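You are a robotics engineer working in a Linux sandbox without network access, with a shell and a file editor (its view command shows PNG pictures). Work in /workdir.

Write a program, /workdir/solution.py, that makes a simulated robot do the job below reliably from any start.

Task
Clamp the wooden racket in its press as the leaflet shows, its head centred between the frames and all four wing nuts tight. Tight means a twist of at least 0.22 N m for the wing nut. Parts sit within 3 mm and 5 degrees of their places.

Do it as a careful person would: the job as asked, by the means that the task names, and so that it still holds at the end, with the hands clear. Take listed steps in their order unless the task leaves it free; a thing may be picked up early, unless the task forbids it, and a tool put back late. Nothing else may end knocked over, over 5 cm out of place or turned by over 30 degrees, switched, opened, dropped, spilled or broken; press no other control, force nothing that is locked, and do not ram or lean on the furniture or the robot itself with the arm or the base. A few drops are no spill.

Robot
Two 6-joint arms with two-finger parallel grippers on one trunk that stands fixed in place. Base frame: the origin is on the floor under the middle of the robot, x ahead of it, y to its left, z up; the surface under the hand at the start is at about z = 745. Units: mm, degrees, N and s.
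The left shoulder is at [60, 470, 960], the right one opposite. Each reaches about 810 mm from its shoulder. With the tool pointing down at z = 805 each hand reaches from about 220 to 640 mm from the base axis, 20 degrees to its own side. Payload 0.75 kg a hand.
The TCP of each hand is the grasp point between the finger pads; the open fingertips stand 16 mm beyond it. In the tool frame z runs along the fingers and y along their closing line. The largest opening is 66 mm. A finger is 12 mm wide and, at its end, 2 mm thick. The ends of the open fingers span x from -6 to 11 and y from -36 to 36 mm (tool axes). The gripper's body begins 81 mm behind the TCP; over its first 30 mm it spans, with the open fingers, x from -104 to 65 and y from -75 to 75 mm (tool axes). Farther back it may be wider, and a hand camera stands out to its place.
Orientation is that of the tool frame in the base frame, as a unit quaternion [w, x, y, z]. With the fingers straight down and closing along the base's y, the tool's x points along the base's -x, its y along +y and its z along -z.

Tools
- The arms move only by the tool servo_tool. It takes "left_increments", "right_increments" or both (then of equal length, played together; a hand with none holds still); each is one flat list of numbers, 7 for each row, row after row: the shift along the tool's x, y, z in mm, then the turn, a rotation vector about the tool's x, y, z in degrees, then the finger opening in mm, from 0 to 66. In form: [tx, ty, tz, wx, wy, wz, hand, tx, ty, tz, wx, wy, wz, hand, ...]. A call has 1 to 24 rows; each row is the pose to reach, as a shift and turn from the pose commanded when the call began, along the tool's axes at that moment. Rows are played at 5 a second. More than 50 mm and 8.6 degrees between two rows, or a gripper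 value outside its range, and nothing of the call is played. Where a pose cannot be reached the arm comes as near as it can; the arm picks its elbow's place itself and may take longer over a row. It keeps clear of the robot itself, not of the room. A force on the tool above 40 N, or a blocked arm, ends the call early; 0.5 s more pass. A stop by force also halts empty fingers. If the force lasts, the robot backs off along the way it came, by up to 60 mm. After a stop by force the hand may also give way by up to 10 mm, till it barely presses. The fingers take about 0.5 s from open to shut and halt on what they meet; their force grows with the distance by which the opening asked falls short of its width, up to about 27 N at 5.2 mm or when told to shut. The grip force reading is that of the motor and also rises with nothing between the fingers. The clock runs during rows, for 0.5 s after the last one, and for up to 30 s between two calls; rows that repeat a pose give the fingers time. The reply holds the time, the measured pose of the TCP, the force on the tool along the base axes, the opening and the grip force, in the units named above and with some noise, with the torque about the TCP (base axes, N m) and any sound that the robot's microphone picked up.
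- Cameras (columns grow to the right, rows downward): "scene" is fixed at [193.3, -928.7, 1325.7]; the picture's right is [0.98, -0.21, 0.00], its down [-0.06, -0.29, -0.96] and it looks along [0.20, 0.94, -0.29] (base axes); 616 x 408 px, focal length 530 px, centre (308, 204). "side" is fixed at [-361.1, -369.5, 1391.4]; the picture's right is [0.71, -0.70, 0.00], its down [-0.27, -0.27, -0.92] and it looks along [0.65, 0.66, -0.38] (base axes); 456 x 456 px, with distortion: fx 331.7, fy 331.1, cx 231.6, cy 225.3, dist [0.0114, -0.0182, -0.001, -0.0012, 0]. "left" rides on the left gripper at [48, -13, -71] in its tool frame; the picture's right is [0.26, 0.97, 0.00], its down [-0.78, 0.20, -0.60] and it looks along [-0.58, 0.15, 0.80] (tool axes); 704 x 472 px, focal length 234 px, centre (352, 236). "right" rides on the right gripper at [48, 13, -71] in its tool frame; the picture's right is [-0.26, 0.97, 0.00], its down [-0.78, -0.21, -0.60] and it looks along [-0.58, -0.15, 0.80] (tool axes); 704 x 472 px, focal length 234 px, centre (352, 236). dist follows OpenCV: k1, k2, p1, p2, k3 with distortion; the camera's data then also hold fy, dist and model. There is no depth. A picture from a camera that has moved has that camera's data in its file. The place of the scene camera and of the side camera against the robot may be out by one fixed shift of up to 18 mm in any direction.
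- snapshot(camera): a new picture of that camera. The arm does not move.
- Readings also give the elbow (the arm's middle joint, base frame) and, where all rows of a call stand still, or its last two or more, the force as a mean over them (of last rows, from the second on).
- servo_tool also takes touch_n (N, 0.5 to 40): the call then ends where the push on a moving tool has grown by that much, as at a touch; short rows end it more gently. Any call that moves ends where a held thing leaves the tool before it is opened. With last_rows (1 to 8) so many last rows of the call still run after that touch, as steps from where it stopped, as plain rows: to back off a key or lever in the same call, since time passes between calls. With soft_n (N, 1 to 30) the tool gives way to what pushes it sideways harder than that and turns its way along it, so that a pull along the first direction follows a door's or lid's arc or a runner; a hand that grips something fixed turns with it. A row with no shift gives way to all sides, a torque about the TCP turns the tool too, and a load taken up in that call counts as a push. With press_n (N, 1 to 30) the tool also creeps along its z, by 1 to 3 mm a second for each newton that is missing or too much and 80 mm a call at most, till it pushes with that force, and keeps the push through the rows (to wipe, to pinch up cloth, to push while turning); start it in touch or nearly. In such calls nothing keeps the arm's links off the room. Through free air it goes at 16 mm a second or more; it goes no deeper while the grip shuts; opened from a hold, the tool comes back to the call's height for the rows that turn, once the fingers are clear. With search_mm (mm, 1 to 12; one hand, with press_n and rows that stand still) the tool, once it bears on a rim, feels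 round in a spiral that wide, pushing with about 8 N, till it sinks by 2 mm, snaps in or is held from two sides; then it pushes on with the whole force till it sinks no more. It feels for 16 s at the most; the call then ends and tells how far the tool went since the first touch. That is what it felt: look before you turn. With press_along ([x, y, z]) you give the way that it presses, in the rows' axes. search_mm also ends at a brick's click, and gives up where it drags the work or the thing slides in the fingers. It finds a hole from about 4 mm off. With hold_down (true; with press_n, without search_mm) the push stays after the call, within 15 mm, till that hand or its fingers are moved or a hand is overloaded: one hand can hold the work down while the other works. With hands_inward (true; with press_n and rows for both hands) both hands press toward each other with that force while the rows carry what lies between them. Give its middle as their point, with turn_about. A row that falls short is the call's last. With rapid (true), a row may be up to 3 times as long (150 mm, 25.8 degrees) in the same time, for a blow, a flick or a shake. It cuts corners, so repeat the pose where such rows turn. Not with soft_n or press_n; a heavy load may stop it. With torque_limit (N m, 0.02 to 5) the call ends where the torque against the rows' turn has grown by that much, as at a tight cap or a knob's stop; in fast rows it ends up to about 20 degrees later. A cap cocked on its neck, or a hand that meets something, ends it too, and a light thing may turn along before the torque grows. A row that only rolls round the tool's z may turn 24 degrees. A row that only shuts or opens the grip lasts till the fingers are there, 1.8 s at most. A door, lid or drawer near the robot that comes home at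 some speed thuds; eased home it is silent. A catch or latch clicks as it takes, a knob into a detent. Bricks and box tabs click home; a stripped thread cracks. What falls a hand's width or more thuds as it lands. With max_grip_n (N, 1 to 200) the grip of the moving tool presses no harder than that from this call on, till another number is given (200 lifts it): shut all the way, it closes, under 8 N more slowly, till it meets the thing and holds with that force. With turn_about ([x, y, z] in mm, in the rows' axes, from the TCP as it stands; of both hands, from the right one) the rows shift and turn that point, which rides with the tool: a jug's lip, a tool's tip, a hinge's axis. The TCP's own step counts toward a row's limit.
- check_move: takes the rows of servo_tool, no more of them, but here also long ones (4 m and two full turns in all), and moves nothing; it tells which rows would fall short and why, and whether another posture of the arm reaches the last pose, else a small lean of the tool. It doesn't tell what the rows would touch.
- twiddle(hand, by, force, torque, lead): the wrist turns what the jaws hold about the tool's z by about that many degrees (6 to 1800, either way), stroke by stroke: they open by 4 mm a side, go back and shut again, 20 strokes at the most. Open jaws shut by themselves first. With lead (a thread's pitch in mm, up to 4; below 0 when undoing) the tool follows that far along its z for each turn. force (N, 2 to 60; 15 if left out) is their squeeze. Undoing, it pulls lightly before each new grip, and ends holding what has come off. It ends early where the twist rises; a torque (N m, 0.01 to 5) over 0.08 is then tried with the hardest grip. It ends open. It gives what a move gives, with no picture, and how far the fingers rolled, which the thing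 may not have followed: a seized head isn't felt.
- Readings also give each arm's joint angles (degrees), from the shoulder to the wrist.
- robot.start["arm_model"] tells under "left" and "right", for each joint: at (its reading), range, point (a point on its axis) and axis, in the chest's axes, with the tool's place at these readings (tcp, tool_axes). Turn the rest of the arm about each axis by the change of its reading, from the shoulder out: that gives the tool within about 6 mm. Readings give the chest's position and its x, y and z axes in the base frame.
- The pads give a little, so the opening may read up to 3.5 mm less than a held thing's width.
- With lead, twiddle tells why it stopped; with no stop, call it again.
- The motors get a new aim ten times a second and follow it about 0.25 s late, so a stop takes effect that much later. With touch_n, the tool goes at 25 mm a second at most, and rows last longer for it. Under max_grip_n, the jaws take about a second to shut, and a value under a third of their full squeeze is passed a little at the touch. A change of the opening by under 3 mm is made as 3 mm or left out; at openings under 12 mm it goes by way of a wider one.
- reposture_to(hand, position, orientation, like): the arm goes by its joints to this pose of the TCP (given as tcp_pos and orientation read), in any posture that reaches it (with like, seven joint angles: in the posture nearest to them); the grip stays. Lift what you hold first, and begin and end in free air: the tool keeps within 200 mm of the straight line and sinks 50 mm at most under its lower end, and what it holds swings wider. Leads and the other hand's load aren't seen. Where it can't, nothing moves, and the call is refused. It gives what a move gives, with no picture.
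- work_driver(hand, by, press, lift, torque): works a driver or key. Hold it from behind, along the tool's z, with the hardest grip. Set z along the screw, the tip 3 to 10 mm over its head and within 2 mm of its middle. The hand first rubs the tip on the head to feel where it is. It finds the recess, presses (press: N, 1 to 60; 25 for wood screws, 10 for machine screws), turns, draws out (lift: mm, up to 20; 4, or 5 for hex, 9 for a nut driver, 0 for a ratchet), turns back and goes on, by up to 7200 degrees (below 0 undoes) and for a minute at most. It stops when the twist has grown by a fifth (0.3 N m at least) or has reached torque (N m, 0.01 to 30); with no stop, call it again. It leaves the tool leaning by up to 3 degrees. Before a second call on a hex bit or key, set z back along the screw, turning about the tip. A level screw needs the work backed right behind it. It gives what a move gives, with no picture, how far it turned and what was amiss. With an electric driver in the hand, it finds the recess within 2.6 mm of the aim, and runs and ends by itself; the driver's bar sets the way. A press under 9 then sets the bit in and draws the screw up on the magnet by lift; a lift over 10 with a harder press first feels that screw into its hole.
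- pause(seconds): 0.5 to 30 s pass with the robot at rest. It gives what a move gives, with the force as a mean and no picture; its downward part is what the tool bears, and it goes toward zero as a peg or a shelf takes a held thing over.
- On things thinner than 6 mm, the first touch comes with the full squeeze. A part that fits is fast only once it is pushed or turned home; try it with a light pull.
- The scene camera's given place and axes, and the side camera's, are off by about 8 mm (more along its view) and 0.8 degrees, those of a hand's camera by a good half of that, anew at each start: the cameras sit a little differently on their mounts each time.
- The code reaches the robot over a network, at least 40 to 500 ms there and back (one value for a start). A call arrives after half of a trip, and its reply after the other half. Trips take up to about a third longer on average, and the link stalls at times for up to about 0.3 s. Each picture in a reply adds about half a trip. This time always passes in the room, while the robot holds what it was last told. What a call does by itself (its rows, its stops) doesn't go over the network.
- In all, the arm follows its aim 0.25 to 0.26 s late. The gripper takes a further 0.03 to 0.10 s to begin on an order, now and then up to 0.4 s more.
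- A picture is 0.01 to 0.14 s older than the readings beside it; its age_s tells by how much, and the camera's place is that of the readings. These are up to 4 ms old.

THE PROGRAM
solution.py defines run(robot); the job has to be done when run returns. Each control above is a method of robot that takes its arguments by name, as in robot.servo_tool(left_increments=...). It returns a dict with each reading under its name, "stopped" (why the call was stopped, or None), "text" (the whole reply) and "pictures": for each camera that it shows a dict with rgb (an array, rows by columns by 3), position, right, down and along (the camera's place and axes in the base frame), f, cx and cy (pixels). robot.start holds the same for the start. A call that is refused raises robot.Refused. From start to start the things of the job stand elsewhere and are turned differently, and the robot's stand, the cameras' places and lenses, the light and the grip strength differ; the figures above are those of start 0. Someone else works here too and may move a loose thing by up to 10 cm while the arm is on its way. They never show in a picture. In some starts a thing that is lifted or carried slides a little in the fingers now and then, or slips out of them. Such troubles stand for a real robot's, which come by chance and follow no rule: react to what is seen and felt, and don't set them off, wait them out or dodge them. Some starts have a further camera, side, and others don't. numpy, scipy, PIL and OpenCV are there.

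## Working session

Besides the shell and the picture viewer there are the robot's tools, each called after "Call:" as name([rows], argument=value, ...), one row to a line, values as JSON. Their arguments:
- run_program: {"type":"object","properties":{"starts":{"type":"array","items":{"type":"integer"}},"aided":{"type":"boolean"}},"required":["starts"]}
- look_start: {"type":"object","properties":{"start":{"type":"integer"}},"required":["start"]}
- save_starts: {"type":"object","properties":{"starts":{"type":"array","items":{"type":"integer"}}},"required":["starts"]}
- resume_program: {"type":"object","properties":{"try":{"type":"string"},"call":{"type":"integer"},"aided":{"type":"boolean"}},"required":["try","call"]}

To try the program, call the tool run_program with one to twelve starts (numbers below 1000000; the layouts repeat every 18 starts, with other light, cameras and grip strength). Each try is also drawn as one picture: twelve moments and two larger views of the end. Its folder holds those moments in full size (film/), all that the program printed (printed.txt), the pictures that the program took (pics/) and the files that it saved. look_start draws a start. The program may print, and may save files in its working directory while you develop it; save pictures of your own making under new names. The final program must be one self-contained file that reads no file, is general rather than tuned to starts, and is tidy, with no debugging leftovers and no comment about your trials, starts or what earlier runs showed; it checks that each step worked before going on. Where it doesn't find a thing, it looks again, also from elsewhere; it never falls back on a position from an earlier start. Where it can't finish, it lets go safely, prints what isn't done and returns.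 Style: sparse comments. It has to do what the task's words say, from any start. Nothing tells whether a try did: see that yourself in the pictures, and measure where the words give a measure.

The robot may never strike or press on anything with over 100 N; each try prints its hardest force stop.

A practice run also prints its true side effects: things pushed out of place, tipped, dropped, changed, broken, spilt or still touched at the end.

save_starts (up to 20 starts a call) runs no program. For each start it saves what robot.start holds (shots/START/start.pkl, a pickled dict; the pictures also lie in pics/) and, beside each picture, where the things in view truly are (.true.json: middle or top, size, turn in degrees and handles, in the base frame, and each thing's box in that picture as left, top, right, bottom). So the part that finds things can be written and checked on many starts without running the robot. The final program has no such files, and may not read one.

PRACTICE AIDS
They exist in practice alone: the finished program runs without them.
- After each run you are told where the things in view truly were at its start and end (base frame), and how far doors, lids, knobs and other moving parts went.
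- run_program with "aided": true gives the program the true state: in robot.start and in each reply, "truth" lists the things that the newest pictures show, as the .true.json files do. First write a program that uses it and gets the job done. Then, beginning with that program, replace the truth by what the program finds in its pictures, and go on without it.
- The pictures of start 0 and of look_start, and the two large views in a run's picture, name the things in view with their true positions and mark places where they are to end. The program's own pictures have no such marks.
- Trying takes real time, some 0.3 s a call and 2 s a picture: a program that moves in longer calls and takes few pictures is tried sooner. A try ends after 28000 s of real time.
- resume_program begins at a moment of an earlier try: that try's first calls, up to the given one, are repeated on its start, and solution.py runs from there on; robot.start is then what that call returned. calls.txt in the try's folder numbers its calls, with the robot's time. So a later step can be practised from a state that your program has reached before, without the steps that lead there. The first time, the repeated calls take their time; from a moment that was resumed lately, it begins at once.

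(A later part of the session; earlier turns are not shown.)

```bash
cd /workdir && ls && wc -l src/* && cat build.py
```

```text
an0.py
an1.py
an10.py
an11.py
an12.py
an13.py
an14.py
an15.py
an16.py
an17.py
an18.py
an19.py
an2.py
an20.py
an21.py
an22.py
an23.py
an3.py
an4.py
an5.py
an6.py
an7.py
an8.py
an9.py
build.py
d.sh
dev.py
e1.py
e2.py
e3.py
e4.py
e5.py
e6.py
ed.py
fit0.pkl
fit1.pkl
fit3.pkl
g.sh
lib.py
mont.py
nl.py
pics
plot.py
runs
shots
solution.py
src
src_032
start0
t1.py
t2.py
t3.py
t4.py
t5.py
t_mc.py
t_mc2.py
t_nut.py
t_off1.py
t_scan.py
t_top.py
test_a.py
test_b.py
v
vis0.py
x0.py
  337 src/a_core.py
  482 src/b_shot.py
  212 src/c_parts.py
  110 src/d_survey.py
   70 src/dbg.py
  114 src/e_bench.py
  160 src/f_hand.py
  685 src/j_job.py
 2170 total
import sys,glob,re
args=[a for a in sys.argv[1:] if not a.startswith('--')]
final='--final' in sys.argv
s=''.join(open(f).read() for f in sorted(glob.glob('/workdir/src/[a-z]_*.py')))
if final:
    s=''.join(l for l in s.splitlines(True) if not l.rstrip().endswith('#dbg'))
else:
    s+=open('/workdir/src/dbg.py').read()
open('/workdir/lib.py','w').write(s)
for a in args: s+='\n\n'+open(a).read()
if args or final or '--job' in sys.argv: open('/workdir/solution.py','w').write(s)
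compile(s,'solution.py','exec')
```

```bash
cd /workdir && cat src/j_job.py | head -520
```

```text
class Job:
    def __init__(self, robot):
        self.robot = robot
        self.left, self.right = Arm(robot, "left"), Arm(robot, "right")
        self.bench = Bench()
        self.in_hand = None
        self.lost, self.stocked = [], None
        self.tops, self.rise, self.threaded = {}, {}, set()
        self.slid = np.zeros(3)

    def use(self, arm):
        """Gets the other arm out of the way."""
        other = self.right if arm is self.left else self.left
        if other.p[1] * np.sign(other.shoulder[1]) < 380:
            park(other)
        return arm

    def survey(self):
        """Calibrates both arms and finds the board, the two frames and the racket."""
        left, right, bench = self.left, self.right, self.bench
        board, frame, top = bench.board, bench.frame, bench.top
        acquaint(self.use(right), board, [(300, -110, 0), (300, -280, 0), (280, -40, 30), (380, -200, 0)],
                 np.arange(-40, 41, 4.0))
        by_right = board.place.copy()
        views = acquaint(self.use(left), frame, [(380, 260, 0), (380, 120, 0), (380, 400, 0), (300, 260, 0)],
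                         np.arange(-60, 61, 4.0))
        shots = [shot for shot, _ in views]
        top.place, bench.racket.place = frame.place + [150, 340, 0], frame.place + [-150, 320, 0]
        for thing in (top, board):
            views += [(self.locate(left, thing), thing)]
            middle = thing.pose()[0]
            shot = view(left, middle, outward(left, middle) + 35, 280, 10)
            views += [(shot, thing)] if shot and thing.track([shot], (12, 6, 3)) else []
        scores = calibrate(left, views, shots, (12, 6, 4, 3))
        dbg("left", left.errors, np.array(scores))  #dbg
        self.locate(left, bench.racket)
        for _ in range(3):
            by_left = board.place.copy()
            self.locate(right, board)
            if norm(board.place - by_right) < 3:
                tie(right, board.place, by_left)
                board.place = by_left
                dbg("places", by_right, board.place, frame.place, top.place)  #dbg
                return
            by_right = board.place.copy()
            self.locate(left, board)
        raise Trouble("the board does not keep still")

    def locate(self, arm, thing):
        """Looks for a thing where it was last, then around there; gives the picture that shows it."""
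        self.use(arm)
        arm.grip = WIDE if arm.grip else 0
        middle = thing.pose()[0]
        yaws = thing.place[2] + thing.turns
        for shift, turn, distance in ((0 * X, 0, 310), (0 * X, 50, 380), (110 * Y, -30, 340), (-110 * Y, 30, 340),
                                      (-110 * X, -60, 340), (110 * X, 0, 340)):
            shot = view(arm, middle + shift, outward(arm, middle) + turn, distance, 6)
            if shot and sight(arm, thing, shot, yaws):
                return shot
        raise Trouble(f"the {thing.name} was not found")

    def take_stock(self, p, turns=(0, 70, -70)):
        """Notes the fittings around a place, as seen from several sides."""
        arm = self.use(self.left if p[1] > 70 else self.right)
        arm.grip, p = WIDE, flat(p) + TABLE * Z
        shots = [view(arm, p, outward(arm, p) + turn, 250) for turn in turns]
        self.bench.scan([shot for shot in shots if shot])

    def find(self, kind):
        """The loose fittings of that kind, the handiest for the left arm first."""
        bench = self.bench

        def listed():
            return [part for part in bench.loose if isinstance(part, kind)]
        if self.stocked is not kind or not listed():
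            self.locate(self.right, bench.board)
            middle = bench.board.to_world(40 * X)
            for p in [middle] + [p for p in self.lost if norm(flat(p - middle)) > 90]:
                self.take_stock(p)
            self.lost, self.stocked = [], kind
        around = ([bench.board.to_world([x, y, 0]) for x in (160, -60) for y in (110, -90)]
                  + [bench.frame.to_world([x, y, 0]) for y in (-150, 20, 190, 350) for x in (-130, 70)])
        while not listed():
            if not around:
                raise Trouble(f"no further {kind.name} was found")
            self.take_stock(around.pop(0), (55, -55))
        return sorted(listed(), key=lambda part: norm(part.p - self.left.shoulder) + 100 * (part.tilt > 10) - 100 * part.score)

    def pick(self, part, plan):
        """Takes a fitting by the grip that `plan` gives for it once it has been seen closely."""
        bench, grip = self.bench, plan(part)
        for _ in range(3):
            arm = self.use(grip.arm)
            arm.grip = grip.opening
            travel(arm, grip.p + 42 * Z, grip.R, CARRY)
            seen = bench.study(type(part), arm.look(), part.p, 12)
            dbg("close", part.name, seen.p, seen.p - part.p, seen.tilt, seen.score, "grip", arm.side, grip.yaw, grip.lean)  #dbg
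            bench.loose.remove(part)
            if seen.score < 0.7 * part.sure:
                self.lost.append(part.p)
                raise Trouble(f"the {part.name} is no longer there")
            part, before = seen, grip
            bench.loose.append(part)
            grip = plan(part)
            if grip is None:
                raise Trouble(f"the {part.name} does not lie as it seemed")
            if grip.arm is arm and norm(vec(grip.R @ before.R.T)) < 20 and norm(grip.p - before.p) < 8:
                break
        arm = self.use(grip.arm)
        arm.grip = grip.opening
        travel(arm, grip.p + 22 * Z, grip.R, CARRY)
        bench.loose.remove(part)
        self.in_hand = grip
        grip.come_down()
        arm.look() if grip.flush else 0  #dbg
        arm.fingers(0, 3, **EXTRA)
        arm.look() if grip.flush else 0  #dbg
        grip.offset = (part.p - arm.p) @ arm.R * [1, 0, 1]
        dbg("shut", arm.p - grip.p, arm.opening)  #dbg
        if not grip.holding():
            arm.fingers(grip.opening)
        arm.go(grip.p + 42 * Z, grip.R)
        grip.check(arm.look())
        return grip

    def ways(self, part, leans):
        for arm in (self.right, self.left) if part.p[1] < 60 else (self.left, self.right):
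            yield from grips(self.bench, arm, part, leans)

    def standing(self, part, slacks=(21, 30)):
        """A grip that lets one of the hands set a fitting down so nearly upright that it rights itself."""
        spots = self.bench.spots(part, self.left, self.right)
        axis = part.R[:, 2] * (1 if isinstance(part, Nut) else np.sign(part.R[2, 2] + 1e-6))
        ways = list(self.ways(part, LEANS)) if part.tilt > 10 else self.ways(part, range(0, 37, 6))
        for slack in slacks:
            for grip in ways:
                upright = grip.lean + np.degrees(np.arctan2(axis @ heading(grip.yaw), axis[2]))
                for lean in dict.fromkeys(np.clip(upright, low, high) for low, high in ((-46, 54), (-32, 44))):
                    for spot in spots if abs(upright - lean) <= slack else ():
                        p = spot + Z * (grip.held(spot, downward(0, lean)).depth() + 1.2)
                        R = stance(self.bench, grip, p, lean, outward(grip.arm, p))
                        if R is not None:
                            grip.setting = p, R
                            return grip
        return None

    def turning(self, part):
        """A grip that lets a hand lay a lying fitting down elsewhere, turned so that it can then be stood upright."""
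        spots = self.bench.spots(part, self.left, self.right)
        for grip in self.ways(part, (0, 10, -10, 20, -20, 30, 40)) if part.tilt > 60 else ():
            for spot in spots[::2]:
                p = spot + Z * (part.depth() + 1.2)
                for turn in (0, 110, -110, 60, -60):
                    R = stance(self.bench, grip, p, grip.lean, outward(grip.arm, p) + turn)
                    if R is None:
                        continue
                    laid = [type(part)(p, rot(Z * (bearing(R @ grip.axes[:, 2]) + 90 + askew)) @ rot(X * part.lying))
                            for askew in (-10, 10)]
                    if all(self.standing(other, [30]) for other in laid):
                        grip.setting = p, R
                        return grip
        return None

    def staging(self, part):
        return self.standing(part) or self.turning(part)

    def restage(self, part):
        bench, grip = self.bench, self.pick(part, self.staging)
        arm, (p, R) = grip.arm, grip.setting
        dbg("restage", part.name, p, grip.held(p, R).tilt, np.degrees(np.arccos(-R[2, 2])))  #dbg
        grip.put(p, R)
        self.in_hand = None
        bench.loose.append(bench.study(type(part), arm.look(), p, 12))
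        dbg("staged", bench.loose[-1].p - p, bench.loose[-1].tilt, bench.loose[-1].score)  #dbg

    def fetch(self, kind, k, seat):
        """Gets a fitting into the left hand, upright, in a grip that suits stud `k`."""
        left, bench = self.left, self.bench
        p = bench.stud(k, seat + kind.height / 2 + DROP)
        leans = [lean for lean in ([0] if kind is Nut else range(0, 40, 3))
                 if stance(bench, Grip(left, kind(p), p[2] - 8, 0, lean), p, lean, outward(left, p), 75) is not None]
        if not leans:
            raise Trouble("a stud is out of reach")
        leans = [lean for lean in leans if lean <= max(leans[0] + 6, 27)]

        def plan(part):
            return next(grips(bench, left, part, leans), None) if part.tilt < 10 else None
        for _ in range(5):
            parts = self.find(kind)
            part = next(filter(plan, parts), None)
            if part:
                return self.pick(part, plan)
            part = next(filter(self.staging, parts), None)
            if not part:
                break
            self.restage(part)
        raise Trouble(f"no {kind.name} could be taken")

    def regain(self):
        """Finds the press again."""
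        bench = self.bench
        if bench.frame.covered:
            before = bench.top.place.copy()
            self.locate(self.left, bench.top)
            bench.carry_along(before)
        else:
            self.locate(self.left, bench.frame)

    def flank(self, p, R, round_=0):
        """Pictures from both sides of a pose of the left hand, from other places in each round."""
        left, shots = self.left, []
        sides = ((-24, 46), (-36, 32), (-20, 62))[round_ % 3]
        for at in sorted((p + side * R[:, 1] for side in sides), key=lambda at: norm(at - left.p)):
            travel(left, at, leaned(left, at, R), CARRY)
            shots.append(left.look())
        return shots

    def aim(self, grip, k):
        """Sights stud `k`, or the washer on it; gives the stud's top and the tool's axes for it."""
        bench = self.bench
        for round_ in range(5):
            stud = bench.stud(k)
            R = stance(bench, grip, stud - grip.travel * Z, grip.lean, self.facing(grip, k), 60, 595)
            if R is None:
                raise Trouble("a stud is out of reach")
            shots = self.flank(grip.tool(stud + Z * (grip.part.height / 2 + 30), R), R, round_)
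            grip.check(shots[-1])
            mark, rise = (Washer, self.rise[k]) if isinstance(grip.part, Nut) else (Stud, 0)
            seen = mark(stud - rise).sighted(shots)
            if seen is not None:
                return seen + rise, R
            self.regain()
        raise Trouble("a stud does not show")

    def onto(self, grip, k, seat):
        """Brings the held fitting over stud `k` and a little way down it; gives the stud's top and the tool's axes."""
        left, half = self.left, grip.part.height / 2
        grip.travel = Frame.STUD_TOP - seat - half - DROP
        for shifts in ([0], [0, -1.4], [0, 1.4], [1.5j, -1.5j], [-2.6, 2.6], [-2 + 2j, -2 - 2j], [2 + 2j, 2 - 2j]):
            top, R = self.aim(grip, k)
            for shift in shifts:
                p = grip.tool(top + Z * half, R) + rot(Z * bearing(-R[:, 0])) @ [np.real(shift), np.imag(shift), 0]
                left.descend(p + 3 * Z, R, 0.6, 2.0, 5)
                miss = left.p - p
                left.go(p - 7 * Z, R, 2.5, free=False)
                left.look()  #dbg
                dbg("onto", grip.part.name, k, shift, miss @ rot(Z * bearing(-R[:, 0])), (left.p - p) @ rot(Z * bearing(-R[:, 0])))  #dbg
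                if left.p[2] < p[2] - 3.6:
                    return top, R
            left.go(p + 12 * Z, R)
        raise Trouble(f"the {grip.part.name} does not go onto its stud")

    def facing(self, grip, k):
        return outward(self.left, self.bench.stud(k)) + 100 * isinstance(grip.part, Nut)

    def seated(self, kind, k, seat, R, round_):
        """Whether a spacer or a washer shows on stud `k`."""
        left, top = self.left, self.tops[k]
        place = top + Z * (seat + kind.height / 2 - Frame.STUD_TOP)
        seen = kind(place).sighted(self.flank(top + Z * (kind.height / 2 + 30) - R @ [PAD_X, 0, 12], R, round_))
        if seen is None or norm(seen - place) > 4:
            return False
        self.rise[k] = top - place + 0.7 * flat(place - seen)
        return True

    def comb(self, k, level, R):
        """Strokes down stud `k` with nearly shut fingers, to free a fitting that hangs askew."""
        left, top = self.left, self.tops[k]
        left.grip = 12
        for turn in (90, -90, 0):
            for lean in range(0, 25, 6):
                R_turned = leaned(left, top, downward(bearing(-R[:, 0]) + turn), lean)
                p = top - R_turned @ [PAD_X, 0, TIP]
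                if left.reaches(p, R_turned):
                    travel(left, p + 22 * Z, R_turned, CARRY)
                    left.descend(p + 11 * Z, R_turned, 1.0, 2.0)
                    left.go(p + Z * (level + 2 - Frame.STUD_TOP), R_turned, 3, free=False)
                    left.go(p + 30 * Z, R_turned)
                    break
        left.grip = CLEAR

    def slip_on(self, kind, k, seat):
        """Puts a spacer or a washer on stud `k`, to lie at the height `seat`."""
        left = self.left
        grip = self.fetch(kind, k, seat)
        top, R = self.onto(grip, k, seat)
        self.tops[k] = top
        p = grip.tool(top - grip.travel * Z, R)
        left.go(flat(left.p) + Z * p[2], R, 5, free=False)
        grip.check(left.look())
        self.in_hand = None
        left.fingers(grip.width + 14)
        left.go(grip.tool(top + Z * (kind.height / 2 + 30), R), R, hold=0)
        for round_ in range(3):
            if self.seated(kind, k, seat, R, round_):
                return
            self.regain()
            if norm(self.bench.stud(k) - top) > 4:
                self.tops[k] = self.bench.stud(k)
            if round_ == 0:
                self.comb(k, seat + kind.height, R)
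        self.lost.append(top)
        raise Trouble(f"a {kind.name} is not on its stud")

    def start_nut(self, k):
        """Threads a wing nut onto stud `k` and spins it down to just short of its washer."""
        left = self.left
        if k in self.threaded:
            with suppress(Trouble):
                self.sight_nut(k)
                return
        grip = self.fetch(Nut, k, SEAT)
        top, R = self.onto(grip, k, SEAT)
        left.go(flat(left.p) + Z * (grip.tool(top, R)[2] + Nut.height / 2 - 9.5), R, 3, free=False)
        if left.roll(180, torque_limit=0.2):
            left.roll(-150)
            raise Trouble("a wing nut does not take its thread")
        dbg("first stroke", left.twist, left.p - grip.tool(top + 10 * Z, R))  #dbg
        self.in_hand = None
        self.threaded.add(k)
        self.lost.append(top)
        left.fingers(CLEAR)
        left.roll(-180)
        p = top + Z * (SEAT - Frame.STUD_TOP + 5 + TIP)
        left.descend(p, R, 1.0, 1.5)
        for _ in range(9):
            left.grip = Nut.width + 6
            left.nudge(0.5 * (p - left.p))
            jammed = left.roll(210, torque_limit=0.15)
            dbg("stroke", left.p - p, left.twist, left.opening, jammed)  #dbg
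            left.fingers(CLEAR)
            if jammed:
                break
            left.roll(-210)
        left.go(left.p + 45 * Z, leaned(left, left.p + 45 * Z, R))
        self.sight_nut(k)
        self.lost.pop()

    def sight_nut(self, k):
        """The wing nut on stud `k`."""
        left, bench = self.left, self.bench
        left.grip = CLEAR
        for round_, higher in enumerate((0, 3, 8, 0)):
            nut = Nut(bench.stud(k, SEAT + Nut.height / 2 + higher))
            shots = self.flank(nut.p + 48 * Z, downward(outward(left, nut.p) + 60), round_)
            nut.R = nut.turned(shots[0], 8).R
            seen = nut.sighted(shots)
            if seen is not None:
                return Nut(seen, nut.R)
            self.regain()
        raise Trouble("a wing nut is not on its stud")

    def wind(self):
        """Turns the held nut on until it is tight, or the wrist is at its end; tells which."""
        left, slack, before = self.left, 0, 0.0
        while left.q[5] > -150:
            if slack == 4:
                slack = 0
                left.roll(left.q[5] + 155, 9, torque_limit=0.12)
            left.roll(3)
            dbg("wind", left.q[5], left.twist, left.opening, left.p)  #dbg
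            if min(left.twist, before) > TIGHT or left.twist > 1.4 * TIGHT:
                return True
            before = left.twist
            slack = slack + 1 if before < 0.12 else 0
        return False

    def tighten(self, k):
        left = self.left
        nut = self.sight_nut(k)
        p = nut.p + Z * (3 + TIP - Nut.height / 2)
        for _ in range(10):
            ahead = outward(left, p) + 55
            R = downward(ahead + wrap(bearing(nut.R[:, 0]) - ahead, 180))
            travel(left, p + 12 * Z, R, 0)
            left.descend(p, R, 0.8, 1.3)
            left.fingers(0, 2)
            if not Nut.width - 3 < left.opening < Nut.span + 2:
                raise Trouble("a wing nut is not in the fingers")
            tight = self.wind()
            left.fingers(CLEAR)
            if tight:
                left.look()  #dbg
                left.go(left.p + 45 * Z, leaned(left, left.p + 45 * Z, left.R))
                return
            nut = nut.turned(left.look(), 4)
        raise Trouble("a wing nut does not get tight")

    def inspect(self, things, yaws, distance=250):
        """Measures things that lie together, from several sides; looks for them if they have gone."""
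        left, middle = self.left, things[0].pose()[0]
        left.grip = WIDE
        shots = [view(left, middle, outward(left, middle) + yaw, distance) for yaw in yaws]
        shots = [shot for shot in shots if shot]
        for thing in things:
            if not (shots and thing.track(shots, (12, 6, 3))):
                self.locate(left, thing)
        return shots

    def measure_press(self):
        """Measures the frames and the racket against one another, from the side and from the wide end."""
        left, bench = self.left, self.bench
        things = [bench.top] * bench.frame.covered + [bench.frame, bench.racket]
        left.grip = WIDE
        for lean in (19, 22, 17):
            before, middle = things[0].place.copy(), bench.frame.to_world(20 * Z)
            shots = [view(left, middle - 35 * heading(yaw), yaw, 320, lean) for yaw in bench.frame.place[2] - np.array([0, 90])]
            if all(shots) and things[0].track(shots, (12, 6, 3)):
                if bench.frame.covered:
                    bench.carry_along(before)
                elif not bench.racket.track(shots, (12, 6, 3)):
                    self.locate(left, bench.racket)
                if together(things, shots):
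                    dbg_rel(bench)  #dbg
                    return
            else:
                self.regain()
        raise Trouble("the racket does not show in the press")

    def take_up(self, clasp):
        """Takes hold of a thing, after a last look at whether it still lies there."""
        left, thing, before = self.left, clasp.thing, clasp.thing.place
        left.grip = WIDE
        p, R = clasp.tool(*thing.pose())
        travel(left, p + 45 * Z, R)
        if not thing.unmoved(left.look()):
            self.locate(left, thing)
            if norm(thing.place - before) > 5:
                raise Trouble(f"the {thing.name} has been moved")
            thing.place = before
        self.in_hand = clasp
        clasp.take()

    def shaft_clasp(self, holds):
        """The best hold on the shaft, and the place in the frame that it reaches, for (distance, short, cost) options."""
        racket, frame = self.bench.racket, self.bench.frame
        options = [(cost + pitch + 3 * roll, distance, short, pitch, roll)
                   for distance, short, cost in holds for pitch in range(0, 37, 3) for roll in (0, 7, 14)]
        for _, distance, short, pitch, roll in sorted(options):
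            axes = rot(-Y * roll) @ downward(-90, pitch)
            clasp = Clasp(self.left, racket, np.array([0, -distance, 5.35]), axes, 7.0, 4.2 + (distance > 180) * 0.8 - roll / 10)
            place = np.r_[frame.to_world(Y * short)[:2], frame.place[2]]
            if clasp.suits(racket.pose(), frame.pose(place)):
                dbg("shaft", distance, short, pitch, roll)  #dbg
                return clasp, place
        return None, None

    def off_centre(self):
        """How far the racket's head is from the frame's middle, and how far it is turned."""
        racket, frame = self.bench.racket, self.bench.frame
        return norm((racket.place - frame.place)[:2]), abs(wrap(racket.place[2] - frame.place[2]))

    def shifts(self):
        """Ways to slide the frame to the left and nearer, on which the racket's handle clears the board."""
        bench = self.bench
        spare = bench.frame.place[0] - 30 - bench.board.to_world(bench.board.skyline())[:, 0].max()
        return [np.array([-x, y, 0.0]) for x in range(0, int(np.clip(spare, 0, 150)) + 1, 5) for y in range(0, 300, 10)]

    def draw_near(self):
        """Slides the open frame toward the left arm, as far as its neighbours leave room."""
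        left, frame = self.left, self.bench.frame
        self.locate(left, self.bench.top)
        others, rails = cKDTree(flat(self.bench.obstacles(TABLE, frame))), flat(frame.to_world(frame.rails()))
        free = [shift for shift in self.shifts() if min(others.query(rails + shift * t)[0].min() for t in (0.3, 0.6, 1)) > 10]
        shift = min(free, key=lambda shift: norm(frame.to_world(-200 * Y) + shift - left.shoulder), default=0 * X)
        for lean in range(0, 31, 6):
            clasp = Clasp(left, frame, np.array([0, 118, 5.0]), downward(0, lean), 30.0, 3.0 - lean / 15)
            if clasp.suits(frame.pose(), frame.pose(frame.place + shift)):
                clasp.take()
                clasp.slide(frame.place + shift, frame.z, 2.0, 3)
                clasp.release()
                self.slid += shift
                break
        self.inspect([frame], [-40, 40], 290)

    def lay_racket(self):
        left, racket, frame = self.left, self.bench.racket, self.bench.frame
        self.inspect([frame], [0], 290)
        self.locate(left, racket)
        if self.off_centre()[0] < 30:
            racket.z = frame.z + Frame.THICK
            return
        racket.z = TABLE
        self.inspect([racket], [-60], 200)
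        holds = [(distance, short, 220 - distance + 0.8 * short) for distance in (220, 210, 200) for short in (0, 20)]
        clasp, place = self.shaft_clasp(holds)
        if clasp is None:
            self.draw_near()
            self.inspect([racket], [-60], 200)
            clasp, place = self.shaft_clasp(holds + [(190, 24, 60)])
        if clasp is None:
            raise Trouble("the racket is out of reach")
        self.take_up(clasp)
        clasp.bring(racket.place, clasp.clear, 12, free=False)
        clasp.check()
        clasp.bring(place, clasp.clear, 22)
        left.look()  #dbg
        clasp.check()
        racket.z = frame.z + Frame.THICK
        clasp.bring(place, racket.z + 12, 10)
        clasp.bring(place, racket.z + 0.5, 4, free=False)
        self.in_hand = None
        clasp.release()

    def centre_racket(self, within=1.0):
        racket, frame = self.bench.racket, self.bench.frame
        for round_ in range(7):
            reckoned = racket.place.copy()
            self.measure_press()
            bias = np.clip(racket.place - reckoned, -3, 3)
            off, turned = self.off_centre()
            dbg("racket", racket.place - frame.place, bias)  #dbg
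            if off < within + 0.12 * round_ and turned < 1.5 * within:
                return
            clasp, place = self.shaft_clasp([(156, 0, 0)])
            if off > 35 or clasp is None:
                raise Trouble("the racket is not in the frame")
            clasp.take()
```

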